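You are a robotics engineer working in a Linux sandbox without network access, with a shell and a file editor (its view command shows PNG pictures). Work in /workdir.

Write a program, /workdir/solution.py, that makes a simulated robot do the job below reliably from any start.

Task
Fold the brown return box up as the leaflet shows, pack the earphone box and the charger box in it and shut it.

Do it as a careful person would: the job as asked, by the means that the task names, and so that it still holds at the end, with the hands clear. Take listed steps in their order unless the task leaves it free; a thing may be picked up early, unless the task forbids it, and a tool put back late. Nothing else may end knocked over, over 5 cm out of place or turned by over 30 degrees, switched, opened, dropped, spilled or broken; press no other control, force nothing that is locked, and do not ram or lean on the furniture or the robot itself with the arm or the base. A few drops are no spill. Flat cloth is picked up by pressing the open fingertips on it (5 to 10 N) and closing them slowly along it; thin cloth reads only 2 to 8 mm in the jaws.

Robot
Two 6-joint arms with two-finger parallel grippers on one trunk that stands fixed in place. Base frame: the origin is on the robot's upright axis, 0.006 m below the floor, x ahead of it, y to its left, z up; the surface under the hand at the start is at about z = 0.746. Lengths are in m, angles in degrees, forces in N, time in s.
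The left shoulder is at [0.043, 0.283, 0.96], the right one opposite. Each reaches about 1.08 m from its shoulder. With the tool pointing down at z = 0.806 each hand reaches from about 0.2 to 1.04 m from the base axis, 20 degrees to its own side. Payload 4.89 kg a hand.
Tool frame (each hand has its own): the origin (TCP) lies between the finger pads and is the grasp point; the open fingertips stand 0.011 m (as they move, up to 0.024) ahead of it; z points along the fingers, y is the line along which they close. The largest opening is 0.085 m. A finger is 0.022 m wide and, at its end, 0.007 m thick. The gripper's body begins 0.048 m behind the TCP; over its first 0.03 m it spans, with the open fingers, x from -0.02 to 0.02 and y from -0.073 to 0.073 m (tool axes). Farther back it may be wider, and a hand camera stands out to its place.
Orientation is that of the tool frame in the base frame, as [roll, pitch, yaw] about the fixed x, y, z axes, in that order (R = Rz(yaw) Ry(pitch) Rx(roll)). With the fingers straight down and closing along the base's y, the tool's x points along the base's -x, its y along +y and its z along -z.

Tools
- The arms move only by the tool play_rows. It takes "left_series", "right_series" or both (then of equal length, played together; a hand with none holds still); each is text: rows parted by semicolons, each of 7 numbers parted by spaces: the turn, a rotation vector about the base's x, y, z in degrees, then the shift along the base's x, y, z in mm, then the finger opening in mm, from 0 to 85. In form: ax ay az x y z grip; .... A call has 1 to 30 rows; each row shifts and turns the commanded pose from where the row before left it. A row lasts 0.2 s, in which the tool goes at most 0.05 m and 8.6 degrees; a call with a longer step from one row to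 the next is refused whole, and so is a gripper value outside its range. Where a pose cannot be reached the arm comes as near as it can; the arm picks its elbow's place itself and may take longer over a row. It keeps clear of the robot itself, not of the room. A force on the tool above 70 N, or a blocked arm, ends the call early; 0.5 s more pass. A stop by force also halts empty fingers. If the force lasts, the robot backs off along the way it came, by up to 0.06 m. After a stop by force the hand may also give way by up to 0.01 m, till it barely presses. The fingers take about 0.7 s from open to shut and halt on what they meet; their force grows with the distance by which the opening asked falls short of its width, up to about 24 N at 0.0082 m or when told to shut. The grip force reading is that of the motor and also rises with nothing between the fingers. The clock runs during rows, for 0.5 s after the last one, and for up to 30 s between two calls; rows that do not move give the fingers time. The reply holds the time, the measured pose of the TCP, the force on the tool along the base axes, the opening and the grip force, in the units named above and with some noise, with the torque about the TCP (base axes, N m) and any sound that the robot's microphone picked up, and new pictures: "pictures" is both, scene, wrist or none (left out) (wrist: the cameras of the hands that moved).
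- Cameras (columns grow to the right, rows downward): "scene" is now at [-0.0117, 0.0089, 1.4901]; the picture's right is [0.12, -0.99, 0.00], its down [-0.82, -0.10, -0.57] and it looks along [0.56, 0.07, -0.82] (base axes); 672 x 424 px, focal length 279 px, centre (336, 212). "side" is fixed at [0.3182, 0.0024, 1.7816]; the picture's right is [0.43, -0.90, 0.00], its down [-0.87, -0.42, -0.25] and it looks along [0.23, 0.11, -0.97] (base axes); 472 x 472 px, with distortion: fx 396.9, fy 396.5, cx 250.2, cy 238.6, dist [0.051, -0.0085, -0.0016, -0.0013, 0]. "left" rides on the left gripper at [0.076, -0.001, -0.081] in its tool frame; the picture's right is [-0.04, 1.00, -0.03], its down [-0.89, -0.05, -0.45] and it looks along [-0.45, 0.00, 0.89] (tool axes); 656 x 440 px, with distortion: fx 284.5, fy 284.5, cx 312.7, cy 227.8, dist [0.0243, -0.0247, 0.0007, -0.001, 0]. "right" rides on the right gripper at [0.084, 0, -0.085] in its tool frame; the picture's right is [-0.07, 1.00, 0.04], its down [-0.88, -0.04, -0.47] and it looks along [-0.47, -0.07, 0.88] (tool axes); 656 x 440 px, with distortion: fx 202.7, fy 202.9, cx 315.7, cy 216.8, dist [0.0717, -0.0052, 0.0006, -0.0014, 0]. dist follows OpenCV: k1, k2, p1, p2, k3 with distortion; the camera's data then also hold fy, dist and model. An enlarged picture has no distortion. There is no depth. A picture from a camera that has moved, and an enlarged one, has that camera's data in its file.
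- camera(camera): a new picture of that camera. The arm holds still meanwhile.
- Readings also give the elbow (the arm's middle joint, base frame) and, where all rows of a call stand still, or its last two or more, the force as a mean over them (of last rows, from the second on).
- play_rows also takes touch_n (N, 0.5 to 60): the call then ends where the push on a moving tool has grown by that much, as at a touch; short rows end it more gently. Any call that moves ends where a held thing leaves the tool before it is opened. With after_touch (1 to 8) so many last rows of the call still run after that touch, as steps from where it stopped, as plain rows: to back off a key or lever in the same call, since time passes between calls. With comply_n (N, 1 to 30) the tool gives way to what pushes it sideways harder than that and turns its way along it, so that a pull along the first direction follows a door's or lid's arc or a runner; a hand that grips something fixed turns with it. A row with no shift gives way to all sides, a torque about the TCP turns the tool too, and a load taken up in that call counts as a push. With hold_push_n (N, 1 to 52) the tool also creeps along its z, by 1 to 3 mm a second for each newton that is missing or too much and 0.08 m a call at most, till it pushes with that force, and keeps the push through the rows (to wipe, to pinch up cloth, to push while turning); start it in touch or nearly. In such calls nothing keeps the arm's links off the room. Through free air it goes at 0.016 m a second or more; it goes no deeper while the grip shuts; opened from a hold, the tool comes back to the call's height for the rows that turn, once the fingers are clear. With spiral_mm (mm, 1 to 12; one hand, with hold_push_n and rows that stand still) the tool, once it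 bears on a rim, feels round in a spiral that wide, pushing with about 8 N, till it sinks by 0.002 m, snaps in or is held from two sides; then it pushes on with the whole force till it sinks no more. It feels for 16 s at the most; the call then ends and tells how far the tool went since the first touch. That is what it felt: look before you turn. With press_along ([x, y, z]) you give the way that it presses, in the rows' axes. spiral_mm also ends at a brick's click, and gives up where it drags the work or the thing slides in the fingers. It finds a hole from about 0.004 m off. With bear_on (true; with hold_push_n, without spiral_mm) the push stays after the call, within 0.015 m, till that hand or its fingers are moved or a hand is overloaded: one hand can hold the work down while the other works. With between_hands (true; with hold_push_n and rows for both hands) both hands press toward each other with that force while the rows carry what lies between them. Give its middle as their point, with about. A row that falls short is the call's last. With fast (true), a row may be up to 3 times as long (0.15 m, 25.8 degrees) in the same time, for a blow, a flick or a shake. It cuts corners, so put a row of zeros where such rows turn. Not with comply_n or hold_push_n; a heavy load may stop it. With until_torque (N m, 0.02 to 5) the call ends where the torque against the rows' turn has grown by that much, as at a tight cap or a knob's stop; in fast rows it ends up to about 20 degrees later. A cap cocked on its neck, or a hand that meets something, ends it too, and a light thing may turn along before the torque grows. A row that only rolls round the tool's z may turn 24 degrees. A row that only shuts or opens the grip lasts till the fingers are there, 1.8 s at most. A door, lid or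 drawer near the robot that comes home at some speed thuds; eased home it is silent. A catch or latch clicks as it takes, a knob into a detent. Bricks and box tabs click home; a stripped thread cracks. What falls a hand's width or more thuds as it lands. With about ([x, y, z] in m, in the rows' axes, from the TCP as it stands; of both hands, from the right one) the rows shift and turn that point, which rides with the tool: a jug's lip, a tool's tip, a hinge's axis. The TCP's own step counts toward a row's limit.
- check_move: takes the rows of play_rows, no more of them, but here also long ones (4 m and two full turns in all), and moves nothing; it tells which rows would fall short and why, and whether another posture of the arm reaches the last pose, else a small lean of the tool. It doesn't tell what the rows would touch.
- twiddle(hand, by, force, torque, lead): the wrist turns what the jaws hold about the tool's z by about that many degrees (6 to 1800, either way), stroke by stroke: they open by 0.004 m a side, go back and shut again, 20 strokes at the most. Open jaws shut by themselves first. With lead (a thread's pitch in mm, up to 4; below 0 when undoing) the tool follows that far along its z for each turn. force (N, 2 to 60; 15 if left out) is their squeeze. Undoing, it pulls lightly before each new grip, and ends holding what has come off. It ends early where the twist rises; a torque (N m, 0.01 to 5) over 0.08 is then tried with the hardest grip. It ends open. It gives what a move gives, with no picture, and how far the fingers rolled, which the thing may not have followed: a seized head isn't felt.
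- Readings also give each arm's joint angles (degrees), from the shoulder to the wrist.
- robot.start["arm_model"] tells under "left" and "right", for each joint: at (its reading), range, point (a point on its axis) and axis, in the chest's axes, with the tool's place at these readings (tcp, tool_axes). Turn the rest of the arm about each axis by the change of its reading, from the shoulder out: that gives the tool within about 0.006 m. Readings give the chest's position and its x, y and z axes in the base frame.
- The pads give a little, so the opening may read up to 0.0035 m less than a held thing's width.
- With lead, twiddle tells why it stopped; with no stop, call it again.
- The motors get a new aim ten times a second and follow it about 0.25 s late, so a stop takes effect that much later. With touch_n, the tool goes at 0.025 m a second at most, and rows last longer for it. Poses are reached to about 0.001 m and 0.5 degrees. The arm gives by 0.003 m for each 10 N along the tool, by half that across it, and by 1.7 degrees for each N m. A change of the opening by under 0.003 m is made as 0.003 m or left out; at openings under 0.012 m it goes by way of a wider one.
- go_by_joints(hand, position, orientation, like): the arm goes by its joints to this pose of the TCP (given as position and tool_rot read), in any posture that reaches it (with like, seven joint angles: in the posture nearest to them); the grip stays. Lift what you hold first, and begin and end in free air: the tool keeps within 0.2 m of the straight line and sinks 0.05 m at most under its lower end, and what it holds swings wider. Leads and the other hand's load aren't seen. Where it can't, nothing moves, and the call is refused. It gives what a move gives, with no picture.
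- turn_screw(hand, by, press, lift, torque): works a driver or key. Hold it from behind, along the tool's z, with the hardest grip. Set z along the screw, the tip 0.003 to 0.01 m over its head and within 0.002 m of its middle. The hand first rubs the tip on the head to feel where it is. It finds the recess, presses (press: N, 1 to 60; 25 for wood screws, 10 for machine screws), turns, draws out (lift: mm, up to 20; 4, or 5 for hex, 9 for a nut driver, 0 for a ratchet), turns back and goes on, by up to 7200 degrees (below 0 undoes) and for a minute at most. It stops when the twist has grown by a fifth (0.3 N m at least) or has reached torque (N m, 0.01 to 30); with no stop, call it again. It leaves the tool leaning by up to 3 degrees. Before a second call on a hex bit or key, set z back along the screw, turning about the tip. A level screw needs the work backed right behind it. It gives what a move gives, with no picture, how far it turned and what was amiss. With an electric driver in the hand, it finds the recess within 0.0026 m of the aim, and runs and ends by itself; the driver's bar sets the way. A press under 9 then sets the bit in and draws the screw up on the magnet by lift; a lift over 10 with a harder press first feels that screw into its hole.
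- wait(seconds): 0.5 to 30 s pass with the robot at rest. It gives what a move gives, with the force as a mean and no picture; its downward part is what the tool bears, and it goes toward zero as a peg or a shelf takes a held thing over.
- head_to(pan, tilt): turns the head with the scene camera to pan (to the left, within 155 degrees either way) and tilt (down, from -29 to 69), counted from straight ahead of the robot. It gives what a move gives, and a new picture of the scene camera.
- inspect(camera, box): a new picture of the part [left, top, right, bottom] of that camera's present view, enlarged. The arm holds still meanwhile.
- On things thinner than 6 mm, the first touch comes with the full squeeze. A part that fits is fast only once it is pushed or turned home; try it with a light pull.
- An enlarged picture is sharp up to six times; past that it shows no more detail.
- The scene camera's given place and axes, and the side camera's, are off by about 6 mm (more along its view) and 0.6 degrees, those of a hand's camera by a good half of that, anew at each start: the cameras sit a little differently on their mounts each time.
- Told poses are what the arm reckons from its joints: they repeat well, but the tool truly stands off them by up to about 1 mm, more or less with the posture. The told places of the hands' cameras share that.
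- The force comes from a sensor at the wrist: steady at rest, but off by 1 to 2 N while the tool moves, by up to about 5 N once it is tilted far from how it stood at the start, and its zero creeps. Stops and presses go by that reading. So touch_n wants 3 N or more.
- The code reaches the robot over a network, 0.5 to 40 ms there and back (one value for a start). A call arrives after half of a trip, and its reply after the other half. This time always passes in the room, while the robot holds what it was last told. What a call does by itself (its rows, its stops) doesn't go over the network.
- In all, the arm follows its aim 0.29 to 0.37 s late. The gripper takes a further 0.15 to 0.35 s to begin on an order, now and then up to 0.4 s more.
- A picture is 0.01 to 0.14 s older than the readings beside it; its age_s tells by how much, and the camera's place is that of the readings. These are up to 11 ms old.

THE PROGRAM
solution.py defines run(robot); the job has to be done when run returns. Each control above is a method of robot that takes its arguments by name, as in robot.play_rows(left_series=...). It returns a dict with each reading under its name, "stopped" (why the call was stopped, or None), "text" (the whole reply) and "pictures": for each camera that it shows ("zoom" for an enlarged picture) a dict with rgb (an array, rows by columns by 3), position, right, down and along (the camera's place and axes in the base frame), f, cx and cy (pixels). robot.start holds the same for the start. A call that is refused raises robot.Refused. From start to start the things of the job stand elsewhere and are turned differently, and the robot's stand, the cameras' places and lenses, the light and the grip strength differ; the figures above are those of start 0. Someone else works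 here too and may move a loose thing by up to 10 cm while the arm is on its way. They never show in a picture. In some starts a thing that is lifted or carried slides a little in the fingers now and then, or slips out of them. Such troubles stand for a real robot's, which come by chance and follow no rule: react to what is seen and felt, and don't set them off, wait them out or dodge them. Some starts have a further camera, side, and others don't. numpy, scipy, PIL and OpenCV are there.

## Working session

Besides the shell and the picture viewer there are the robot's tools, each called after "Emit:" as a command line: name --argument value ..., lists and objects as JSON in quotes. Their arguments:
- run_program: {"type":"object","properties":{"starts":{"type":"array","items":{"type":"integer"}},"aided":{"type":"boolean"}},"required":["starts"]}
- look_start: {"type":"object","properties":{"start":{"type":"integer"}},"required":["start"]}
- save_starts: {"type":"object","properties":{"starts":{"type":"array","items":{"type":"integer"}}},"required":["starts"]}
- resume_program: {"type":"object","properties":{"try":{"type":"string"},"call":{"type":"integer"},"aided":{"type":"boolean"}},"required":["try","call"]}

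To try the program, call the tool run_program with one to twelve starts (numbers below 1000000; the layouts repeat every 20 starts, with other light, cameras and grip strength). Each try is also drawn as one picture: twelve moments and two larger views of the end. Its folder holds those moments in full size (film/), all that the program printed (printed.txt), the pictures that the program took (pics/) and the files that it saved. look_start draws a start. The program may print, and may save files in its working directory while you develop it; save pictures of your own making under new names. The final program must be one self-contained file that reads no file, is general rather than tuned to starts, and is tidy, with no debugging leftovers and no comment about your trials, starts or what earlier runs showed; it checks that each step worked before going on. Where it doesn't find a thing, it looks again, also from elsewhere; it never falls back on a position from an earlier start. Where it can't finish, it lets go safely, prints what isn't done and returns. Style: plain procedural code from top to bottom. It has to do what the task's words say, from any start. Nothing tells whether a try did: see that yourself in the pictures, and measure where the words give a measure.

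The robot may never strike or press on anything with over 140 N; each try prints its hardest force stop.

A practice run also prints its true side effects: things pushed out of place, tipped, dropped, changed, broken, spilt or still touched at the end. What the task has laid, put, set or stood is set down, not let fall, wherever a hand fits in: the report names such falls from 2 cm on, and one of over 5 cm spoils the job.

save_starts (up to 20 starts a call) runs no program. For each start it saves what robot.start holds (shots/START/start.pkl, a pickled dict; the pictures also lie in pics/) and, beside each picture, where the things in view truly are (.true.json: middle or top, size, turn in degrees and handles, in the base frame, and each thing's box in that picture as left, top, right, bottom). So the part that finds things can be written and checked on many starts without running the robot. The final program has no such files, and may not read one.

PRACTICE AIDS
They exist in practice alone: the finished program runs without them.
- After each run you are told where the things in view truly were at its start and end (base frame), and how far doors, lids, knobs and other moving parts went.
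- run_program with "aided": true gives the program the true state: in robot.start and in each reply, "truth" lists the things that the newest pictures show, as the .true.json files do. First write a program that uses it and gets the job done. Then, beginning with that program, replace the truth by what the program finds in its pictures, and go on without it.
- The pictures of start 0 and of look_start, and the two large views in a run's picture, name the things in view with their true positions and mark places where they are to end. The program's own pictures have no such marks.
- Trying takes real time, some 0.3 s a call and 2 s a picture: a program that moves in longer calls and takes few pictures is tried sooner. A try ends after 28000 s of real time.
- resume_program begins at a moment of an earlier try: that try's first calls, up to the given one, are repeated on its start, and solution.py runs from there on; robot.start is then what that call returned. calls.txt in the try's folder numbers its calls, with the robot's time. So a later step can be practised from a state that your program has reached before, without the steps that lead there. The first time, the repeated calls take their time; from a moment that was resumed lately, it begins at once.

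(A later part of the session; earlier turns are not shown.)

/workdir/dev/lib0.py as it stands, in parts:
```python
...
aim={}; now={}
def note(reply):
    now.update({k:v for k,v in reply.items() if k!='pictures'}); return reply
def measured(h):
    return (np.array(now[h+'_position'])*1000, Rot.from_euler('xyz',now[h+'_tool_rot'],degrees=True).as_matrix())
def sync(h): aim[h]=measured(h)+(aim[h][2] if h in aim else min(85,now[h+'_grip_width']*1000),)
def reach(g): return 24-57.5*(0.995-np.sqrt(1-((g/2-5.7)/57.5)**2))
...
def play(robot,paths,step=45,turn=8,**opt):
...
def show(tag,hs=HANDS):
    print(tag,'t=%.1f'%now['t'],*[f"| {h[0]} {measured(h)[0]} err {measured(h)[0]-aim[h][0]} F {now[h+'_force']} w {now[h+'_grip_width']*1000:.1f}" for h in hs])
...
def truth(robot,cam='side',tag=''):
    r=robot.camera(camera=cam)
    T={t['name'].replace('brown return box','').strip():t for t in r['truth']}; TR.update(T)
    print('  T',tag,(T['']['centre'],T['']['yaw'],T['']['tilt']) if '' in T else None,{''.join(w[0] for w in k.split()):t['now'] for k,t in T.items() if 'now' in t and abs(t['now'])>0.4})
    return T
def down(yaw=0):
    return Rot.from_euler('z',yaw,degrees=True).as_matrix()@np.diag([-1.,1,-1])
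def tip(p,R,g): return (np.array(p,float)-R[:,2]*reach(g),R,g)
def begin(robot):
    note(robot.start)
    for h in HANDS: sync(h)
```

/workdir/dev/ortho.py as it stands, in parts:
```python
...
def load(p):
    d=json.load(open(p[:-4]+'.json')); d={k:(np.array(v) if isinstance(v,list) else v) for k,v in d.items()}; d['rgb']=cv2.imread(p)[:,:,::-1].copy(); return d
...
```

Emit:
run_program --starts '[5]' --aided true

```text
start 5: the program ran to its end; ended at 119 s after 59 calls; force stops 0; side effects: return box is still touched; picture: runs/004_start5/film.png
truly, at the start (base frame, m): brown return box middle [0.469, -0.073, 0.742], turned -87.0 degrees; earphone box middle [0.548, 0.208, 0.75], turned -99.0 degrees; brown return box inside top [0.471, -0.073, 0.744], turned -87.0 degrees; charger box middle [0.449, -0.266, 0.749], turned -137.0 degrees; brown return box left back ear middle [0.562, 0.047, 0.742], turned to 0.0 degrees (shut 90.0, open 0.0); brown return box left side middle [0.463, 0.042, 0.742], turned to -0.0 degrees (shut 90.0, open 0.0); brown return box left lid wing middle [0.66, 0.041, 0.742], turned to 0.0 degrees (shut 90.0, open 0.0); brown return box back wall middle [0.568, -0.068, 0.742], turned to -0.0 degrees (shut 90.0, open 0.0); brown return box left front ear middle [0.364, 0.037, 0.742], turned to -0.0 degrees (shut 90.0, open 0.0); brown return box lid middle [0.662, -0.063, 0.742], turned to 0.0 degrees (shut 90.0, open 0.0); teal t-shirt middle [0.634, -0.639, 0.781], its own corners (two of the hem, then the upper outer ends) [[0.623, -0.604, 0.747], [0.609, -0.628, 0.747], [0.65, -0.713, 0.746], [0.57, -0.538, 0.746]], the middle of its top edge [0.665, -0.586, 0.748], 19% lying open; returns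 basket middle [0.63, -0.633, 0.764], turned -92.0 degrees; brown return box front wall middle [0.37, -0.078, 0.742], turned to -0.0 degrees (shut 90.0, open 0.0); brown return box lid flap middle [0.751, -0.059, 0.742], turned to 0.0 degrees (shut 90.0, open 0.0); brown return box wall top middle [0.341, -0.079, 0.742], turned to -0.0 degrees (shut 90.0, open 0.0); brown return box right back ear middle [0.573, -0.183, 0.742], turned to 0.0 degrees (shut 90.0, open 0.0)
truly, at the end (base frame, m): brown return box middle [0.47, -0.073, 0.742], turned -87.0 degrees; earphone box middle [0.548, 0.208, 0.75], turned -99.0 degrees; brown return box inside top [0.472, -0.072, 0.744], turned -87.0 degrees; charger box middle [0.449, -0.266, 0.749], turned -137.0 degrees; brown return box right side middle [0.476, -0.188, 0.742], turned to 0.0 degrees (shut 90.0, open 0.0); brown return box left side middle [0.464, 0.043, 0.742], turned to 0.0 degrees (shut 90.0, open 0.0); brown return box front wall middle [0.371, -0.078, 0.742], turned to -0.0 degrees (shut 90.0, open 0.0); brown return box back wall middle [0.569, -0.068, 0.742], turned to 0.0 degrees (shut 90.0, open 0.0); brown return box right back ear middle [0.574, -0.183, 0.742], turned to 0.0 degrees (shut 90.0, open 0.0); brown return box right front ear middle [0.376, -0.192, 0.742], turned to -0.0 degrees (shut 90.0, open 0.0); brown return box left front ear middle [0.365, 0.037, 0.742], turned to 0.0 degrees (shut 90.0, open 0.0); brown return box left back ear middle [0.563, 0.047, 0.742], turned to 0.0 degrees (shut 90.0, open 0.0); brown return box wall top middle [0.342, -0.079, 0.742], turned to -0.0 degrees (shut 90.0, open 0.0); brown return box inner wall middle [0.313, -0.08, 0.742], turned to -0.0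 degrees (shut 90.0, open 0.0); brown return box lid middle [0.663, -0.063, 0.742], turned to -0.0 degrees (shut 90.0, open 0.0); brown return box right lid wing middle [0.671, -0.167, 0.742], turned to 0.0 degrees (shut 90.0, open 0.0)
truly, parts that move: brown return box left back ear turns from 90 (shut) to 0 (open) degrees: 0 at the start, 0 to 0 on the way, 0 at the end; brown return box left side turns from 90 (shut) to 0 (open) degrees: -0 at the start, -0 to -0 on the way, 0 at the end; brown return box left lid wing turns from 90 (shut) to 0 (open) degrees: 0 at the start, 0 to 0 on the way, -0 at the end; brown return box back wall turns from 90 (shut) to 0 (open) degrees: -0 at the start, -0 to -0 on the way, 0 at the end; brown return box left front ear turns from 90 (shut) to 0 (open) degrees: -0 at the start, -0 to -0 on the way, 0 at the end; brown return box lid turns from 90 (shut) to 0 (open) degrees: 0 at the start, 0 to 0 on the way, -0 at the end; brown return box front wall turns from 90 (shut) to 0 (open) degrees: -0 at the start, -0 to -0 on the way, -0 at the end; brown return box lid flap turns from 90 (shut) to 0 (open) degrees: 0 at the start, 0 to 0 on the way, 0 at the end
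 F [-3.6, -1.6, 16.2] w 0.0
  T  ([0.469, -0.073, 0.742], -87.0, 0) {}
arc 30 t=26.3 | l [462.4  66.3 790.6] err [ 0.2 -0.3 -0.4] F [0.9, -0.1, -0.2] w 0.0 | r [ 471.5 -122.8  767.2] err [ 0.3  0.2 -0.3] F [-3.2, -1.7, 16.1] w 0.0
  T  ([0.47, -0.073, 0.742], -87.0, 0) {}
arc 40 t=28.4 | l [462.3  61.5 797.8] err [-0.1 -0.  -0.4] F [-0.3, -0.4, -0.2] w 0.0 | r [ 471.6 -122.7  767.2] err [ 0.4  0.3 -0.3] F [-3.1, -1.4, 15.8] w 0.0
  T  ([0.47, -0.073, 0.742], -87.0, 0) {}
arc 50 t=30.3 | l [462.7  49.9 795.5] err [-0.3 -0.2 -0.8] F [-0.4, -0.2, -0.6] w 0.0 | r [ 471.6 -122.7  767.2] err [ 0.4  0.3 -0.3] F [-3.3, -1.4, 15.9] w 0.0
  T  ([0.47, -0.073, 0.742], -87.0, 0) {}
arc 60 t=32.0 | l [463.2  43.9 799.3] err [-0.1 -0.5 -1. ] F [-0.2, 0.2, -0.5] w 0.0 | r [ 471.6 -122.7  767.2] err [ 0.4  0.3 -0.3] F [-3.2, -1.3, 15.7] w 0.0
  T  ([0.47, -0.073, 0.742], -87.0, 0) {}
arc 70 t=33.6 | l [463.5  38.  802.9] err [-0.1 -0.  -0.4] F [-0.6, -0.2, -0.7] w 0.0 | r [ 471.7 -122.7  767.2] err [ 0.5  0.3 -0.3] F [-3.1, -1.1, 15.7] w 0.0
  T  ([0.47, -0.073, 0.742], -87.0, 0) {}
arc 80 t=35.3 | l [463.9  31.1 804.5] err [ 0.  -0.2 -0.6] F [0.0, -0.1, -0.7] w 0.0 | r [ 471.7 -122.7  767.2] err [ 0.5  0.3 -0.3] F [-3.1, -1.3, 15.8] w 0.0
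  T  ([0.47, -0.073, 0.742], -87.0, 0) {}
arc 90 t=37.0 | l [464.   24.1 805.1] err [-0.2 -0.3 -0.6] F [0.1, 0.0, -0.6] w 0.0 | r [ 471.7 -122.7  767.2] err [ 0.5  0.3 -0.3] F [-3.2, -1.1, 15.7] w 0.0
  T  ([0.47, -0.073, 0.742], -87.0, 0) {}
  T released ([0.47, -0.073, 0.742], -87.0, 0) {}
  T 10 s later ([0.47, -0.072, 0.742], -87.0, 0) {}
arc 110 t=57.3 | l [464.6  10.3 804.7] err [-0.3 -0.4 -0.6] F [-0.2, 0.2, 0.4] w 0.0 | r [ 472.3 -122.6  767.3] err [ 1.1  0.4 -0.2] F [-2.5, -1.2, 15.7] w 0.0
  T  ([0.47, -0.072, 0.742], -87.0, 0) {}
  T released ([0.47, -0.072, 0.742], -87.0, 0) {}
  T 10 s later ([0.47, -0.072, 0.742], -87.0, 0) {}
arc 130 t=79.5 | l [465.4  -1.3 798.5] err [-0.1 -0.   0.2] F [0.0, 0.1, -0.2] w 0.0 | r [ 472.3 -122.8  767.3] err [ 1.1  0.2 -0.2] F [-1.3, 0.9, 15.1] w 0.0
  T  ([0.47, -0.072, 0.742], -87.0, 0) {}
  T released ([0.47, -0.073, 0.742], -87.0, 0) {}
  T 10 s later ([0.47, -0.073, 0.742], -87.0, 0) {}
arc 150 t=103.2 | l [465.7 -10.4 788.1] err [-0.2 -0.2  0.4] F [0.2, -0.1, 0.2] w 0.0 | r [ 472.4 -122.8  767.3] err [ 1.2  0.2 -0.2] F [-1.1, 0.5, 15.3] w 0.0
  T  ([0.47, -0.073, 0.742], -87.0, 0) {}
  T released ([0.47, -0.073, 0.742], -87.0, 0) {}
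  T 10 s later ([0.47, -0.073, 0.742], -87.0, 0) {}
```

```bash
cd /workdir; head -24 runs/004_start5/printed.txt
```

```text
above t=2.9 | l [459.2 138.2 766.1] err [ 0.5  0.5 -0.4] F [0.1, -0.6, 0.4] w 85.1 | r [ 471.3 -123.1  780.2] err [-0.1 -0.2  0.7] F [0.6, -0.1, 0.0] w 0.0
   stopped: stopped in row 5 (right hand): the force on the tool changed by as much as was asked; the 
touch base t=6.2 | l [461.7  88.1 769.3] err [ 0.6  0.3 -0.2] F [0.3, -0.6, -0.8] w 0.0 | r [ 471.2 -123.   767.5] err [0. 0. 0.] F [-0.2, 0.1, 1.6] w 0.0
still t=7.5 | l [461.6  88.1 769.3] err [ 0.5  0.3 -0.2] F [0.2, -0.4, -0.3] w 0.0 | r [ 471.2 -123.   767.6] err [0.  0.  0.1] F [-0.2, 0.1, 0.9] w 0.0
bear t=9.2 | l [461.5  88.1 769.5] err [ 0.4  0.3 -0. ] F [0.6, -0.8, -0.3] w 0.0 | r [ 471.2 -122.9  767.3] err [ 0.   0.1 -0.2] F [-3.3, -1.5, 13.8] w 0.0
head pan, tilt: [-0.8, 56.3]
   stopped: stopped in row 7 (left hand): the force on the tool changed by as much as was asked; the c
touch t=11.1 | l [460.7  88.3 765.2] err [0. 0. 0.] F [0.4, -0.3, 0.0] w 0.0 | r [ 471.3 -122.9  767.3] err [ 0.1  0.1 -0.2] F [-3.2, -1.6, 13.6] w 0.0
near t=12.4 | l [462.2  79.7 765.5] err [ 0.7 -0.1 -0.2] F [-0.3, -0.2, 0.1] w 0.0 | r [ 471.3 -122.9  767.3] err [ 0.1  0.1 -0.2] F [-3.3, -1.5, 13.8] w 0.0
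in 9 t=13.7 | l [461.7  76.6 765.4] err [ 0.  -0.2 -0.3] F [0.1, -0.5, -0.2] w 0.0 | r [ 471.3 -122.9  767.3] err [ 0.1  0.1 -0.2] F [-3.2, -1.4, 13.8] w 0.0
in 8 t=14.9 | l [462.5  75.7 765.5] err [ 0.8 -0.1 -0.2] F [-0.6, -0.5, -0.3] w 0.0 | r [ 471.3 -122.9  767.3] err [ 0.1  0.1 -0.2] F [-3.1, -1.4, 13.9] w 0.0
in 7 t=16.2 | l [462.4  74.7 765.4] err [ 0.6 -0.1 -0.3] F [-0.2, -0.5, -0.4] w 0.0 | r [ 471.3 -122.9  767.3] err [ 0.1  0.1 -0.2] F [-3.2, -1.2, 13.6] w 0.0
in 6 t=17.5 | l [462.4  73.7 766.2] err [ 0.6 -0.1  0.5] F [-0.4, -0.2, 0.7] w 0.0 | r [ 471.4 -122.9  767.3] err [ 0.2  0.1 -0.2] F [-2.8, -1.1, 13.5] w 0.0
in 5.5 t=18.7 | l [462.2  73.1 766.2] err [ 0.4 -0.2  0.5] F [-0.1, 1.4, 2.5] w 0.0 | r [ 471.4 -122.8  767.2] err [ 0.2  0.2 -0.3] F [-3.7, -1.6, 16.4] w 0.0
arc 5 t=20.4 | l [462.6  72.2 769.9] err [ 0.7 -0.9 -0.2] F [0.1, -0.3, -0.2] w 0.0 | r [ 471.4 -122.8  767.2] err [ 0.2  0.2 -0.3] F [-3.6, -1.7, 16.0] w 0.0
  T  ([0.469, -0.073, 0.742], -87.0, 0) {}
arc 10 t=22.1 | l [462.2  72.2 774.1] err [ 0.3 -0.4 -0.4] F [-0.5, -0.7, -0.2] w 0.0 | r [ 471.5 -122.8  767.2] err [ 0.3  0.2 -0.3] F [-3.5, -1.7, 16.2] w 0.0
  T  ([0.469, -0.073, 0.742], -87.0, 0) {}
arc 20 t=24.2 | l [462.4  69.6 782.5] err [ 0.4 -0.7 -0.5] F [0.5, -0.2, -0.7] w 0.0 | r [ 471.5 -122.8  767.2] err [ 0.3  0.2 -0.3] F [-3.6, -1.6, 16.2] w 0.0
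  T  ([0.469, -0.073, 0.742], -87.0, 0) {}
arc 30 t=26.3 | l [462.4  66.3 790.6] err [ 0.2 -0.3 -0.4] F [0.9, -0.1, -0.2] w 0.0 | r [ 471.5 -122.8  767.2] err [ 0.3  0.2 -0.3] F [-3.2, -1.7, 16.1] w 0.0
  T  ([0.47, -0.073, 0.742], -87.0, 0) {}
arc 40 t=28.4 | l [462.3  61.5 797.8] err [-0.1 -0.  -0.4] F [-0.3, -0.4, -0.2] w 0.0 | r [ 471.6 -122.7  767.2] err [ 0.4  0.3 -0.3] F [-3.1, -1.4, 15.8] w 0.0
  T  ([0.47, -0.073, 0.742], -87.0, 0) {}
```

```bash
cd /workdir; cat >> dev/lib0.py <<'E'
def project(pic,P):
    d=np.asarray(P)/1000-pic['position']; z=d@pic['along']; x=d@pic['right']/z; y=d@pic['down']/z
    if 'dist' in pic:
        k1,k2,p1,p2,k3=pic['dist']; r=x*x+y*y; g=1+k1*r+k2*r*r+k3*r**3
        x,y=x*g+2*p1*x*y+p2*(r+2*x*x),y*g+p1*(r+2*y*y)+2*p2*x*y
    return np.stack([pic['f']*x+pic['cx'],pic.get('fy',pic['f'])*y+pic['cy']],-1)
def zoom(robot,P,rad,cam='scene'):
    pic=robot.start['pictures'][cam] if cam in ('scene','side') and cam in robot.start.get('pictures',{}) else robot.camera(camera=cam)['pictures'][cam]
    if cam in ('scene','side'): robot.start.setdefault('pictures',{})[cam]=pic
    q=project(pic,P); s=rad/1000*pic['f']/np.linalg.norm(P/1000-pic['position']); h,w=pic['rgb'].shape[:2]
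    return robot.inspect(camera=cam,box=[max(0,int(q[0]-s)),max(0,int(q[1]-s)),min(w,int(q[0]+s)),min(h,int(q[1]+s))])
E
cat > dev/e2.py <<'E'
def run(robot):
    begin(robot)
    cam=robot.start['pictures']['scene']['position']*1000
    p=np.array([400.,cam[1]-20,1130]); ray=p-cam; ray[1]=0; ray/=np.linalg.norm(ray)
    z=np.array([0,-1.,0]); 
    play(robot,{'right':[(np.array([500.,-400,1000]),down(),85)]})
    for x in (-ray,np.cross(z,ray)):
        R=np.array([x,np.cross(z,x),z]).T
        note(robot.go_by_joints(hand='left',position=list(p/1000),orientation=list(Rot.from_matrix(R).as_euler('xyz',degrees=True)))); sync('left'); print(now['left_joint angles'])
        for g in (0,40,85):
            play(robot,{'left':[(p,R,g)]*8}); show('g',['left'])
            r=zoom(robot,p-z*50,95); print(r['pictures']['zoom']['f'])
            pickle.dump((r['pictures']['zoom'],measured('left'),g),open('grip_%d_%d.pkl'%(x@ray>-.5,g),'wb'))
            if g<50:
                r=zoom(robot,p,40)
                pickle.dump((r['pictures']['zoom'],measured('left'),g),open('tip_%d_%d.pkl'%(x@ray>-.5,g),'wb'))
E
cat dev/lib0.py dev/e2.py > solution.py; python3 -m py_compile solution.py
```

```text
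(no output)
```

Emit:
run_program --starts '[5]' --aided true

```text
start 5: the program ran to its end; ended at 24 s after 19 calls; force stops 0; side effects: none; picture: runs/005_start5/film.png
truly, at the start (base frame, m): brown return box middle [0.469, -0.073, 0.742], turned -87.0 degrees; earphone box middle [0.548, 0.208, 0.75], turned -99.0 degrees; brown return box inside top [0.471, -0.073, 0.744], turned -87.0 degrees; charger box middle [0.449, -0.266, 0.749], turned -137.0 degrees; brown return box left back ear middle [0.562, 0.047, 0.742], turned to 0.0 degrees (shut 90.0, open 0.0); brown return box left side middle [0.463, 0.042, 0.742], turned to -0.0 degrees (shut 90.0, open 0.0); brown return box left lid wing middle [0.66, 0.041, 0.742], turned to 0.0 degrees (shut 90.0, open 0.0); brown return box back wall middle [0.568, -0.068, 0.742], turned to -0.0 degrees (shut 90.0, open 0.0); brown return box left front ear middle [0.364, 0.037, 0.742], turned to -0.0 degrees (shut 90.0, open 0.0); brown return box lid middle [0.662, -0.063, 0.742], turned to 0.0 degrees (shut 90.0, open 0.0); teal t-shirt middle [0.634, -0.639, 0.781], its own corners (two of the hem, then the upper outer ends) [[0.623, -0.604, 0.747], [0.609, -0.628, 0.747], [0.65, -0.713, 0.746], [0.57, -0.538, 0.746]], the middle of its top edge [0.665, -0.586, 0.748], 19% lying open; returns basket middle [0.63, -0.633, 0.764], turned -92.0 degrees; brown return box front wall middle [0.37, -0.078, 0.742], turned to -0.0 degrees (shut 90.0, open 0.0); brown return box lid flap middle [0.751, -0.059, 0.742], turned to 0.0 degrees (shut 90.0, open 0.0); brown return box wall top middle [0.341, -0.079, 0.742], turned to -0.0 degrees (shut 90.0, open 0.0); brown return box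 right back ear middle [0.573, -0.183, 0.742], turned to 0.0 degrees (shut 90.0, open 0.0)
truly, at the end (base frame, m): brown return box middle [0.469, -0.073, 0.742], turned -87.0 degrees; earphone box middle [0.548, 0.208, 0.75], turned -99.0 degrees; brown return box inside top [0.471, -0.073, 0.744], turned -87.0 degrees; charger box middle [0.449, -0.266, 0.749], turned -137.0 degrees; brown return box right side middle [0.475, -0.188, 0.742], turned to -0.0 degrees (shut 90.0, open 0.0); brown return box right back ear middle [0.573, -0.183, 0.742], turned to 0.0 degrees (shut 90.0, open 0.0); teal t-shirt middle [0.634, -0.639, 0.781], its own corners (two of the hem, then the upper outer ends) [[0.623, -0.604, 0.747], [0.609, -0.628, 0.747], [0.65, -0.713, 0.746], [0.57, -0.538, 0.746]], the middle of its top edge [0.665, -0.586, 0.748], 19% lying open; brown return box right front ear middle [0.375, -0.193, 0.742], turned to -0.0 degrees (shut 90.0, open 0.0); returns basket middle [0.63, -0.633, 0.764], turned -92.0 degrees; brown return box right lid wing middle [0.67, -0.167, 0.742], turned to 0.0 degrees (shut 90.0, open 0.0); brown return box front wall middle [0.37, -0.078, 0.742], turned to -0.0 degrees (shut 90.0, open 0.0); brown return box left front ear middle [0.364, 0.037, 0.742], turned to -0.0 degrees (shut 90.0, open 0.0); brown return box wall top middle [0.341, -0.079, 0.742], turned to -0.0 degrees (shut 90.0, open 0.0); brown return box left side middle [0.463, 0.042, 0.742], turned to -0.0 degrees (shut 90.0, open 0.0); brown return box inner wall middle [0.312, -0.081, 0.742], turned to -0.0 degrees (shut 90.0, open 0.0); brown return box back wall middle [0.568, -0.068, 0.742], turned to -0.0 degrees (shut 90.0, open 0.0)
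truly, parts that move: brown return box left back ear turns from 90 (shut) to 0 (open) degrees: 0 at the start, 0 to 0 on the way, 0 at the end; brown return box left side turns from 90 (shut) to 0 (open) degrees: -0 at the start, -0 to -0 on the way, -0 at the end; brown return box left lid wing turns from 90 (shut) to 0 (open) degrees: 0 at the start, 0 to 0 on the way, 0 at the end; brown return box back wall turns from 90 (shut) to 0 (open) degrees: -0 at the start, -0 to -0 on the way, -0 at the end; brown return box left front ear turns from 90 (shut) to 0 (open) degrees: -0 at the start, -0 to -0 on the way, -0 at the end; brown return box lid turns from 90 (shut) to 0 (open) degrees: 0 at the start, 0 to 0 on the way, 0 at the end; brown return box front wall turns from 90 (shut) to 0 (open) degrees: -0 at the start, -0 to -0 on the way, -0 at the end; brown return box lid flap turns from 90 (shut) to 0 (open) degrees: 0 at the start, 0 to 0 on the way, 0 at the end
[10.5, 1.5, 0.0, 111.9, 23.9, -10.3, -48.5]
g t=6.8 | l [ 399.1  -21.2 1130.1] err [-0.9 -0.1  0.1] F [-1.6, -2.9, 4.1] w 0.0
1223.5
g t=9.7 | l [ 399.1  -21.2 1130.1] err [-0.9 -0.1  0.1] F [-1.9, -3.3, 3.5] w 40.0
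1223.5
g t=12.6 | l [ 399.1  -21.2 1130.1] err [-0.9 -0.1  0.1] F [-1.6, -3.4, 4.2] w 85.1
1223.5
[10.5, 1.2, 0.0, 112.2, 24.1, -10.7, 41.7]
g t=17.6 | l [ 399.9  -21.2 1130.2] err [-0.1 -0.1  0.2] F [-1.0, -3.1, 4.4] w 0.0
1223.5
g t=20.5 | l [ 399.9  -21.2 1130.2] err [-0.1 -0.1  0.2] F [-1.1, -2.9, 4.5] w 40.0
1223.5
g t=24.0 | l [ 399.9  -21.2 1130.2] err [-0.1 -0.1  0.2] F [-0.8, -3.2, 4.5] w 85.1
1223.5
```

```bash
cd /workdir; ls runs/005_start5 runs/005_start5/*/ | head -80
```

```text
runs/005_start5:
calls.txt
film
film.png
grip_0_0.pkl
grip_0_40.pkl
grip_0_85.pkl
grip_1_0.pkl
grip_1_40.pkl
grip_1_85.pkl
pics
printed.txt
solution.py
tip_0_0.pkl
tip_0_40.pkl
tip_1_0.pkl
tip_1_40.pkl

runs/005_start5/film/:
00_0s.png
01_0s.png
02_7s.png
03_7s.png
04_7s.png
05_13s.png
06_13s.png
07_20s.png
08_20s.png
09_20s.png
10_24s.png
11_24s.png

runs/005_start5/pics/:
000_left.json
000_left.png
000_right.json
000_right.png
000_scene.json
000_scene.png
000_side.json
000_side.png
005_zoom.json
005_zoom.png
006_zoom.json
006_zoom.png
008_zoom.json
008_zoom.png
009_zoom.json
009_zoom.png
012_zoom.json
012_zoom.png
015_zoom.json
015_zoom.png
016_zoom.json
016_zoom.png
019_zoom.json
019_zoom.png
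020_zoom.json
020_zoom.png
022_zoom.json
022_zoom.png
```

```bash
cd /workdir; cat > dev/g.py <<'E'
from lib0 import *
out=[]
for view in (0,1):
    row=[]
    for kind,g in (('grip',0),('grip',85),('tip',0),('tip',40)):
        pic,(p,R),_=pickle.load(open(f'/workdir/runs/005_start5/{kind}_{view}_{g}.pkl','rb'))
        s=0.4 if kind=='grip' else 0.16; z0=-150 if kind=='grip' else -35
        Z,Y=np.meshgrid(z0+np.arange(480)*s,(np.arange(520)-260)*s)
        q=project(pic,p+Z[...,None]*R[:,2]+Y[...,None]*R[:,1-view]).astype(np.float32)
        im=cv2.remap(pic['rgb'],q[...,0],q[...,1],cv2.INTER_CUBIC)[:,:,::-1]
        im=(255*(im/255.)**.5).astype(np.uint8).copy()
        st=20 if kind=='grip' else 10
        for z in range(-160,60,st):
            x=int((z-z0)/s); cv2.line(im,(x,0),(x,10),(0,0,255)); cv2.putText(im,str(z),(x-10,22),0,.4,(0,0,255))
        for y in range(-100,101,st):
            x=int(y/s+260); cv2.line(im,(470,x),(480,x),(0,0,255)); cv2.putText(im,str(y),(440,x+4),0,.4,(0,0,255))
        row.append(im)
    out.append(np.hstack(row))
cv2.imwrite('/workdir/tmp/g.png',np.vstack(out))
E
python3 dev/g.py
```

```text
(no output)
```

View /workdir/tmp/g.png

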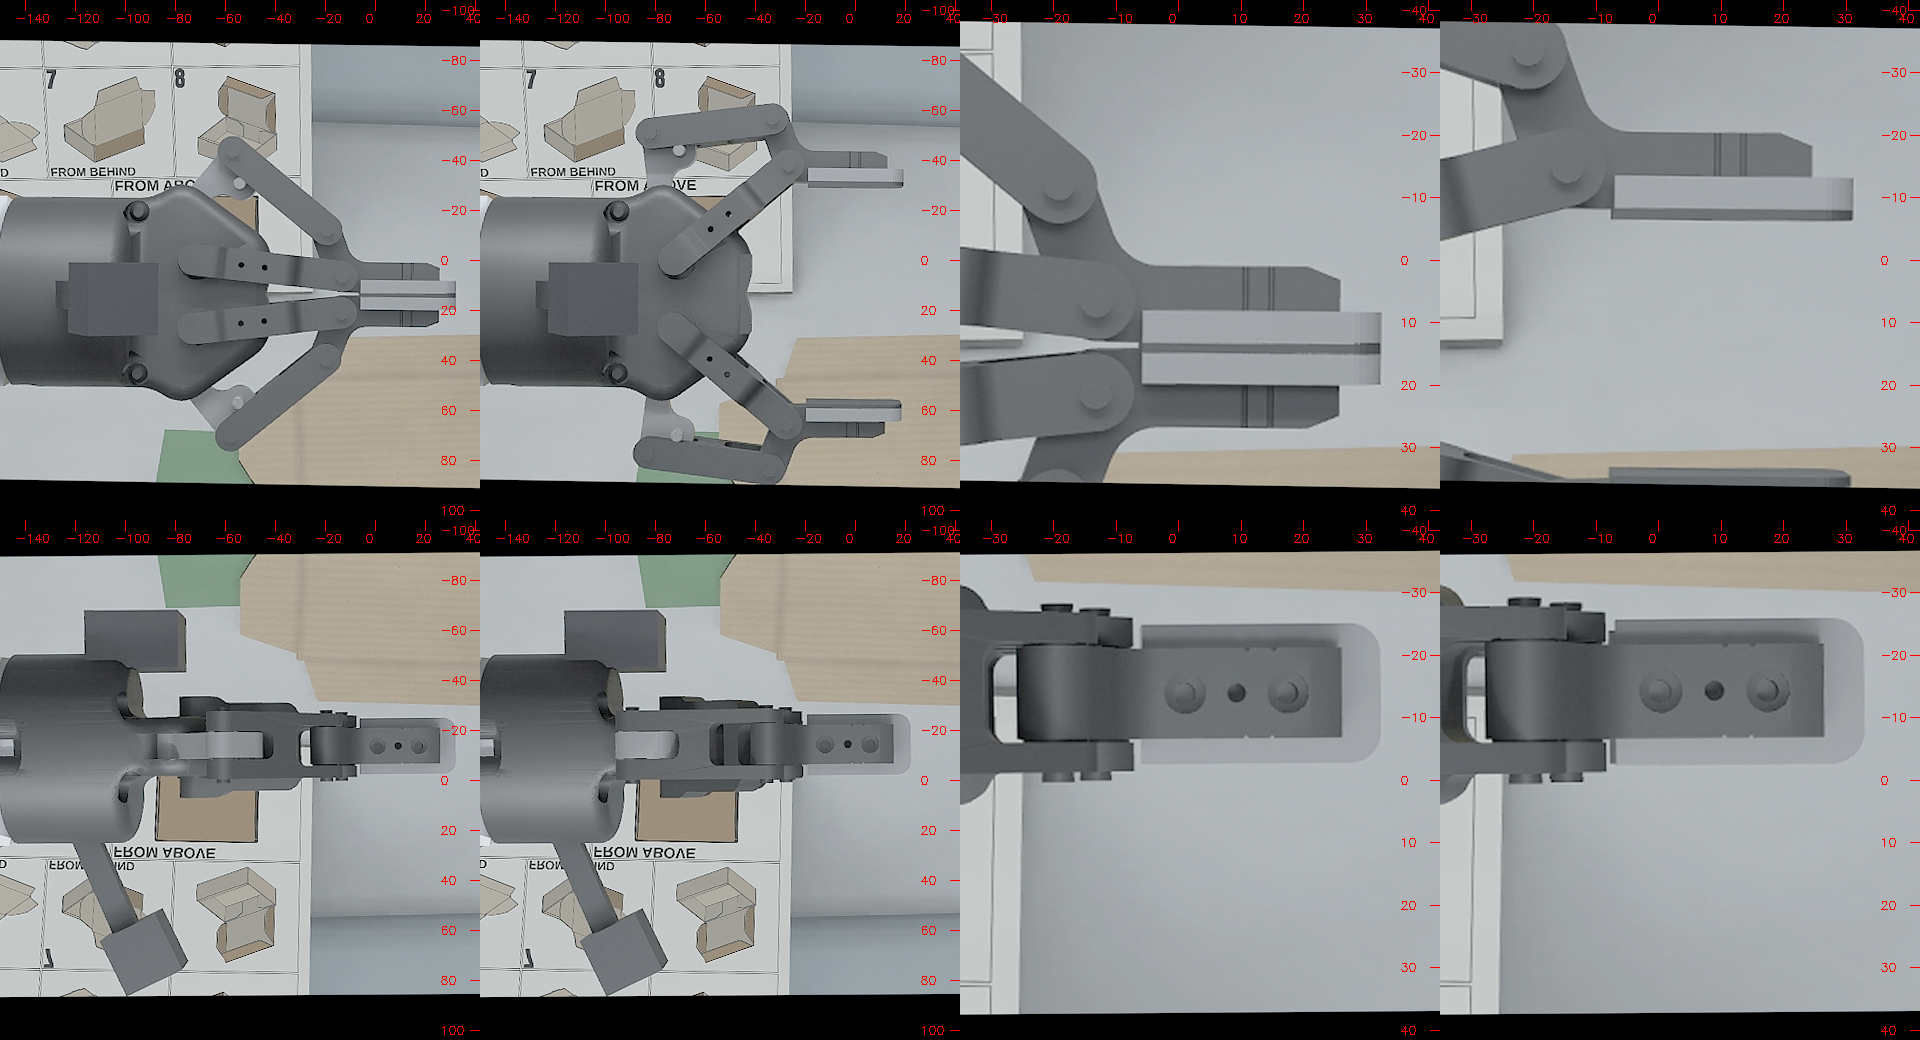

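```bash
cd /workdir
cat > dev/e1.py <<'E'
def run(robot):
    begin(robot)
    c=np.array([469,-73,740.5]); yaw=2.8; W,D,H=178,146,52
    B=Rot.from_euler('z',yaw,degrees=True).as_matrix(); P=lambda u,v,z:c+B@np.array([u,v,z])
    R=down(yaw); L=['left']
    play(robot,{'left':[tip(P(0,W/2+H+15,15),R,0)],'right':[tip(P(0,-50,15),R,0)]})
    r=play(robot,{'left':[tip(P(0,W/2+H+15,-10),R,0)]},step=2,touch_n=3); show('touch',L)
    z=measured('left')[0][2]-24-c[2]
    r=play(robot,{'right':[tip(P(0,-50,-10),R,0)]},step=5,touch_n=3); show('touch base')
    r=play(robot,{'right':[aim['right']]*5},hold_push_n=20,bear_on=True); show('bear')
    for d in (9,7,6,5,4.5):
        play(robot,{'left':[tip(P(0,W/2+H+d,z-.6),R,0)]*3}); show('in %g'%d,L)
    for a in (2,5,10,20,30,40):
        s=np.radians(a)
        play(robot,{'left':[tip(P(0,W/2+H*np.cos(s)+4.5,z-.6+H*np.sin(s)),R,0)]*3},step=2); show('arc %g'%a,L); truth(robot)
    for a in (50,70,90):
        s=np.radians(a)
        play(robot,{'left':[tip(P(0,W/2+H*np.cos(s)+7,z+H*np.sin(s)-5),R,0)]*3},step=3); show('arc %g'%a,L); truth(robot)
    play(robot,{'left':[tip(P(0,W/2+H+20,50),R,0)]*3},step=5); truth(robot,tag='released')
    note(robot.wait(seconds=10)); truth(robot,tag='10 s later')
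    for a in (110,130,150):
        play(robot,{'left':[tip(P(0,W/2+H+30,20),R,0),tip(P(0,W/2+45,20),R,0),tip(P(0,W/2+20,35),R,0)]+[tip(P(0,W/2+(H-12)*np.cos(s)+7+1.5,z+2+(H-12)*np.sin(s)),R,0) for s in np.radians([*range(90,a+1,10),a,a])]},step=5); show('arc %g'%a,L); truth(robot)
        play(robot,{'left':[tip(P(0,W/2,60),R,0),tip(P(0,W/2+H+30,60),R,0)]},step=5); truth(robot,tag='released')
        note(robot.wait(seconds=20)); truth(robot,tag='20 s later')
E
cat dev/lib0.py dev/e1.py > solution.py; python3 -m py_compile solution.py
```

```text
(no output)
```

Emit:
run_program --starts '[5]' --aided true

```text
start 5: the program ran to its end; ended at 150 s after 51 calls; force stops 0; side effects: return box is still touched; picture: runs/006_start5/film.png
truly, at the start (base frame, m): brown return box middle [0.469, -0.073, 0.742], turned -87.0 degrees; earphone box middle [0.548, 0.208, 0.75], turned -99.0 degrees; brown return box inside top [0.471, -0.073, 0.744], turned -87.0 degrees; charger box middle [0.449, -0.266, 0.749], turned -137.0 degrees; brown return box left back ear middle [0.562, 0.047, 0.742], turned to 0.0 degrees (shut 90.0, open 0.0); brown return box left side middle [0.463, 0.042, 0.742], turned to -0.0 degrees (shut 90.0, open 0.0); brown return box left lid wing middle [0.66, 0.041, 0.742], turned to 0.0 degrees (shut 90.0, open 0.0); brown return box back wall middle [0.568, -0.068, 0.742], turned to -0.0 degrees (shut 90.0, open 0.0); brown return box left front ear middle [0.364, 0.037, 0.742], turned to -0.0 degrees (shut 90.0, open 0.0); brown return box lid middle [0.662, -0.063, 0.742], turned to 0.0 degrees (shut 90.0, open 0.0); teal t-shirt middle [0.634, -0.639, 0.781], its own corners (two of the hem, then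 the upper outer ends) [[0.623, -0.604, 0.747], [0.609, -0.628, 0.747], [0.65, -0.713, 0.746], [0.57, -0.538, 0.746]], the middle of its top edge [0.665, -0.586, 0.748], 19% lying open; returns basket middle [0.63, -0.633, 0.764], turned -92.0 degrees; brown return box front wall middle [0.37, -0.078, 0.742], turned to -0.0 degrees (shut 90.0, open 0.0); brown return box lid flap middle [0.751, -0.059, 0.742], turned to 0.0 degrees (shut 90.0, open 0.0); brown return box wall top middle [0.341, -0.079, 0.742], turned to -0.0 degrees (shut 90.0, open 0.0); brown return box right back ear middle [0.573, -0.183, 0.742], turned to 0.0 degrees (shut 90.0, open 0.0)
truly, at the end (base frame, m): brown return box middle [0.471, -0.072, 0.742], turned -87.0 degrees; earphone box middle [0.548, 0.208, 0.75], turned -99.0 degrees; brown return box inside top [0.472, -0.072, 0.744], turned -87.0 degrees; charger box middle [0.449, -0.266, 0.749], turned -137.0 degrees; brown return box right side middle [0.477, -0.187, 0.742], turned to 0.0 degrees (shut 90.0, open 0.0); brown return box left side middle [0.465, 0.043, 0.742], turned to 0.0 degrees (shut 90.0, open 0.0); brown return box front wall middle [0.372, -0.077, 0.742], turned to 0.0 degrees (shut 90.0, open 0.0); brown return box back wall middle [0.57, -0.067, 0.742], turned to 0.0 degrees (shut 90.0, open 0.0); brown return box right back ear middle [0.575, -0.182, 0.742], turned to 0.0 degrees (shut 90.0, open 0.0); brown return box right front ear middle [0.377, -0.192, 0.742], turned to -0.0 degrees (shut 90.0, open 0.0); brown return box left back ear middle [0.563, 0.048, 0.742], turned to 0.0 degrees (shut 90.0, open 0.0); brown return box wall top middle [0.342, -0.079, 0.742], turned to -0.0 degrees (shut 90.0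, open 0.0); brown return box left front ear middle [0.365, 0.038, 0.742], turned to -0.0 degrees (shut 90.0, open 0.0); brown return box inner wall middle [0.313, -0.08, 0.742], turned to -0.0 degrees (shut 90.0, open 0.0); brown return box lid middle [0.663, -0.062, 0.742], turned to -0.0 degrees (shut 90.0, open 0.0); brown return box right lid wing middle [0.672, -0.166, 0.742], turned to 0.0 degrees (shut 90.0, open 0.0)
truly, parts that move: brown return box left back ear turns from 90 (shut) to 0 (open) degrees: 0 at the start, 0 to 0 on the way, 0 at the end; brown return box left side turns from 90 (shut) to 0 (open) degrees: -0 at the start, -0 to 7.9 on the way, 0 at the end; brown return box left lid wing turns from 90 (shut) to 0 (open) degrees: 0 at the start, 0 to 0 on the way, -0 at the end; brown return box back wall turns from 90 (shut) to 0 (open) degrees: -0 at the start, -0 to -0 on the way, 0 at the end; brown return box left front ear turns from 90 (shut) to 0 (open) degrees: -0 at the start, -0 to -0 on the way, -0 at the end; brown return box lid turns from 90 (shut) to 0 (open) degrees: 0 at the start, 0 to 0 on the way, -0 at the end; brown return box front wall turns from 90 (shut) to 0 (open) degrees: -0 at the start, -0 to -0 on the way, 0 at the end; brown return box lid flap turns from 90 (shut) to 0 (open) degrees: 0 at the start, 0 to 0 on the way, 0 at the end
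 765.1] err [-0.3  0.   0.2] F [0.1, -0.3, 0.3] w 0.0 | r [ 471.4 -123.2  766.9] err [ 0.   0.  -0.3] F [-4.1, -2.8, 18.9] w 0.0
in 9 t=9.9 | l [461.7  76.7 764.8] err [ 0.  -0.1  0.5] F [0.0, 0.0, 1.8] w 0.0
in 7 t=11.2 | l [461.6  75.  764.7] err [-0.2  0.2  0.4] F [0.3, 1.3, 2.3] w 0.0
in 6 t=12.5 | l [461.4  74.4 764.9] err [-0.4  0.6  0.6] F [0.0, 1.4, 2.2] w 0.0
in 5 t=13.8 | l [461.4  73.9 764.8] err [-0.5  1.1  0.5] F [0.3, 4.1, 2.4] w 0.0
in 4.5 t=15.0 | l [461.4  73.8 764.8] err [-0.5  1.5  0.5] F [0.3, 4.1, 2.0] w 0.0
arc 2 t=16.3 | l [461.4  73.6 765.5] err [-0.5  1.3 -0.6] F [0.9, 2.9, -1.1] w 0.0
  T  ([0.469, -0.073, 0.742], -87.0, 0) {'ls': 0.7}
arc 5 t=17.8 | l [461.3  73.3 767.7] err [-0.6  1.2 -1.1] F [-0.4, 3.6, -1.3] w 0.0
  T  ([0.469, -0.073, 0.742], -87.0, 0) {'ls': 3.1}
arc 10 t=19.5 | l [461.1  72.8 772.1] err [-0.8  1.3 -1.2] F [-0.1, 3.4, -1.8] w 0.0
  T  ([0.469, -0.073, 0.742], -87.0, 0) {'ls': 7.9}
arc 20 t=21.6 | l [461.6  69.3 782.7] err [-0.4  0.1  0.6] F [-0.2, -0.4, -1.1] w 0.0
  T  ([0.469, -0.073, 0.742], -87.0, 0) {}
arc 30 t=23.7 | l [461.6  65.2 790.4] err [-0.6 -0.2  0.1] F [0.0, -0.3, -0.6] w 0.0
  T  ([0.47, -0.073, 0.742], -87.0, 0) {}
arc 40 t=25.8 | l [462.1  60.  798.2] err [-0.4 -0.2  0.5] F [0.8, -0.6, -0.6] w 0.0
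  T  ([0.47, -0.073, 0.742], -87.0, 0) {}
arc 50 t=27.3 | l [462.5  56.4 800.1] err [-0.2  0.1  0.4] F [0.4, 0.2, -0.3] w 0.0
  T  ([0.47, -0.073, 0.742], -87.0, 0) {}
arc 70 t=29.8 | l [462.9  40.6 808.5] err [-0.5 -0.  -0.3] F [-0.1, -0.2, -0.3] w 0.0
  T  ([0.47, -0.073, 0.742], -87.0, 0) {}
arc 90 t=32.2 | l [463.7  23.3 811.5] err [-0.6  0.4 -0.4] F [0.6, 0.0, 0.6] w 0.0
  T  ([0.47, -0.073, 0.742], -87.0, 0) {}
  T released ([0.47, -0.073, 0.742], -87.0, 0) {}
  T 10 s later ([0.47, -0.072, 0.742], -87.0, 0) {}
arc 110 t=53.4 | l [464.7  10.2 804.7] err [-0.2 -0.5  0.2] F [0.4, -0.3, -0.4] w 0.0
  T  ([0.47, -0.072, 0.742], -87.0, 0) {}
  T released ([0.47, -0.072, 0.742], -87.0, 0) {}
  T 20 s later ([0.47, -0.072, 0.742], -87.0, 0) {}
arc 130 t=87.5 | l [465.1  -3.1 798. ] err [-0.4 -1.8  0.5] F [0.3, -0.5, 0.8] w 0.0
  T  ([0.47, -0.072, 0.742], -87.0, 0) {}
  T released ([0.47, -0.072, 0.742], -87.0, 0) {}
  T 20 s later ([0.471, -0.072, 0.742], -87.0, 0) {}
arc 150 t=122.9 | l [466.1 -11.7 788. ] err [ 0.2 -1.5  1.1] F [0.8, -0.6, 0.0] w 0.0
  T  ([0.471, -0.072, 0.742], -87.0, 0) {}
  T released ([0.471, -0.072, 0.742], -87.0, 0) {}
  T 20 s later ([0.471, -0.072, 0.742], -87.0, 0) {}
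```

```bash
cd /workdir; cat > dev/e1.py <<'E'
def run(robot):
    begin(robot)
    c=np.array([469,-73,740.5]); yaw=2.8; W,D,H=178,146,52
    B=Rot.from_euler('z',yaw,degrees=True).as_matrix(); P=lambda u,v,z:c+B@np.array([u,v,z])
    R=down(yaw); L=['left']
    play(robot,{'left':[tip(P(0,W/2+H+15,15),R,0)],'right':[tip(P(0,-60,15),R,0)]})
    r=play(robot,{'left':[tip(P(0,W/2+H+15,-10),R,0)]},step=2,touch_n=3)
    z=measured('left')[0][2]-24-c[2]
    r=play(robot,{'right':[tip(P(0,-60,-10),R,0)]},step=5,touch_n=3)
    r=play(robot,{'right':[aim['right']]*5},hold_push_n=20,bear_on=True)
    for d in (9,3):
        play(robot,{'left':[tip(P(0,W/2+H+d,z-.6),R,0)]*3}); show('in %g'%d,L)
    a0=0
    for a in (10,20,30,45,60):
        play(robot,{'left':[tip(P(0,W/2+(H-3)*np.cos(s)+6,z-.6+(H-3)*np.sin(s)),R,0) for s in np.radians([*np.arange(a0,a,2.5),a,a,a,a])],step=5); show('arc %g'%a,L); truth(robot); a0=a
    play(robot,{'left':[tip(P(0,W/2+H+20,50),R,0)]*3},step=5); truth(robot,tag='released')
    note(robot.wait(seconds=10)); truth(robot,tag='10 s later')
    for a in (90,110,130,150):
        play(robot,{'left':[tip(P(0,W/2+H+30,8),R,0),tip(P(0,W/2+45,8),R,0),tip(P(0,W/2+20,35),R,0)]+[tip(P(0,W/2+(H-8)*np.cos(s)+7+1.5,z+2+(H-8)*np.sin(s)),R,0) for s in np.radians([*range(90,a+1,10),a,a,a])]},step=5); show('arc %g'%a,L); truth(robot)
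        play(robot,{'left':[tip(P(0,W/2,60),R,0),tip(P(0,W/2+H+30,60),R,0)]},step=5); truth(robot,tag='released')
        note(robot.wait(seconds=20)); truth(robot,tag='20 s later')
E
cat dev/lib0.py dev/e1.py > solution.py; python3 -m py_compile solution.py
```

```text
  File "solution.py", line 74
    play(robot,{'left':[tip(P(0,W/2+(H-3)*np.cos(s)+6,z-.6+(H-3)*np.sin(s)),R,0) for s in np.radians([*np.arange(a0,a,2.5),a,a,a,a])],step=5); show('arc %g'%a,L); truth(robot); a0=a
                                                                                                                                            ^
SyntaxError: closing parenthesis ')' does not match opening parenthesis '{'
```

Emit:
run_program --starts '[5]' --aided true

```text
start 5: the program crashed; ended at 0 s after 0 calls; force stops 0; side effects: none; picture: runs/007_start5/film.png
truly, at the start (base frame, m): brown return box middle [0.469, -0.073, 0.742], turned -87.0 degrees; earphone box middle [0.548, 0.208, 0.75], turned -99.0 degrees; brown return box inside top [0.471, -0.073, 0.744], turned -87.0 degrees; charger box middle [0.449, -0.266, 0.749], turned -137.0 degrees; brown return box left back ear middle [0.562, 0.047, 0.742], turned to 0.0 degrees (shut 90.0, open 0.0); brown return box left side middle [0.463, 0.042, 0.742], turned to -0.0 degrees (shut 90.0, open 0.0); brown return box left lid wing middle [0.66, 0.041, 0.742], turned to 0.0 degrees (shut 90.0, open 0.0); brown return box back wall middle [0.568, -0.068, 0.742], turned to -0.0 degrees (shut 90.0, open 0.0); brown return box left front ear middle [0.364, 0.037, 0.742], turned to -0.0 degrees (shut 90.0, open 0.0); brown return box lid middle [0.662, -0.063, 0.742], turned to 0.0 degrees (shut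 90.0, open 0.0); teal t-shirt middle [0.634, -0.639, 0.781], its own corners (two of the hem, then the upper outer ends) [[0.623, -0.604, 0.747], [0.609, -0.628, 0.747], [0.65, -0.713, 0.746], [0.57, -0.538, 0.746]], the middle of its top edge [0.665, -0.586, 0.748], 19% lying open; returns basket middle [0.63, -0.633, 0.764], turned -92.0 degrees; brown return box front wall middle [0.37, -0.078, 0.742], turned to -0.0 degrees (shut 90.0, open 0.0); brown return box lid flap middle [0.751, -0.059, 0.742], turned to 0.0 degrees (shut 90.0, open 0.0); brown return box wall top middle [0.341, -0.079, 0.742], turned to -0.0 degrees (shut 90.0, open 0.0); brown return box right back ear middle [0.573, -0.183, 0.742], turned to 0.0 degrees (shut 90.0, open 0.0)
truly, at the end (base frame, m): brown return box middle [0.469, -0.073, 0.742], turned -87.0 degrees; earphone box middle [0.548, 0.208, 0.75], turned -99.0 degrees; brown return box inside top [0.471, -0.073, 0.744], turned -87.0 degrees; charger box middle [0.449, -0.266, 0.749], turned -137.0 degrees; brown return box left back ear middle [0.562, 0.047, 0.742], turned to 0.0 degrees (shut 90.0, open 0.0); brown return box left side middle [0.463, 0.042, 0.742], turned to -0.0 degrees (shut 90.0, open 0.0); brown return box left lid wing middle [0.66, 0.041, 0.742], turned to 0.0 degrees (shut 90.0, open 0.0); brown return box back wall middle [0.568, -0.068, 0.742], turned to -0.0 degrees (shut 90.0, open 0.0); brown return box left front ear middle [0.364, 0.037, 0.742], turned to -0.0 degrees (shut 90.0, open 0.0); brown return box lid middle [0.662, -0.063, 0.742], turned to 0.0 degrees (shut 90.0, open 0.0); teal t-shirt middle [0.634, -0.639, 0.781], its own corners (two of the hem, then the upper outer ends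) [[0.623, -0.604, 0.747], [0.609, -0.628, 0.747], [0.65, -0.713, 0.746], [0.57, -0.538, 0.746]], the middle of its top edge [0.665, -0.586, 0.748], 19% lying open; returns basket middle [0.63, -0.633, 0.764], turned -92.0 degrees; brown return box front wall middle [0.37, -0.078, 0.742], turned to -0.0 degrees (shut 90.0, open 0.0); brown return box lid flap middle [0.751, -0.059, 0.742], turned to 0.0 degrees (shut 90.0, open 0.0); brown return box wall top middle [0.341, -0.079, 0.742], turned to -0.0 degrees (shut 90.0, open 0.0); brown return box right back ear middle [0.573, -0.183, 0.742], turned to 0.0 degrees (shut 90.0, open 0.0)
truly, parts that move: brown return box left back ear turns from 90 (shut) to 0 (open) degrees: 0 at the start, 0 to 0 on the way, 0 at the end; brown return box left side turns from 90 (shut) to 0 (open) degrees: -0 at the start, -0 to -0 on the way, -0 at the end; brown return box left lid wing turns from 90 (shut) to 0 (open) degrees: 0 at the start, 0 to 0 on the way, 0 at the end; brown return box back wall turns from 90 (shut) to 0 (open) degrees: -0 at the start, -0 to -0 on the way, -0 at the end; brown return box left front ear turns from 90 (shut) to 0 (open) degrees: -0 at the start, -0 to -0 on the way, -0 at the end; brown return box lid turns from 90 (shut) to 0 (open) degrees: 0 at the start, 0 to 0 on the way, 0 at the end; brown return box front wall turns from 90 (shut) to 0 (open) degrees: -0 at the start, -0 to -0 on the way, -0 at the end; brown return box lid flap turns from 90 (shut) to 0 (open) degrees: 0 at the start, 0 to 0 on the way, 0 at the end
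Traceback (most recent call last):
  File "solution.py", line 74
    play(robot,{'left':[tip(P(0,W/2+(H-3)*np.cos(s)+6,z-.6+(H-3)*np.sin(s)),R,0) for s in np.radians([*np.arange(a0,a,2.5),a,a,a,a])],step=5); show('arc %g'%a,L); truth(robot); a0=a
                                                                                                                                            ^
SyntaxError: closing parenthesis ')' does not match opening parenthesis '{'
```

```bash
cd /workdir; sed -i 's/a,a,a,a\])\],step=5/a,a,a,a])]},step=5/' dev/e1.py; cat >> dev/lib0.py <<'E'
import builtins
def print(*a):
    with open('log.txt','a') as f: builtins.print(*a,file=f)
E
cat dev/lib0.py dev/e1.py > solution.py; python3 -m py_compile solution.py
```

```text
(no output)
```

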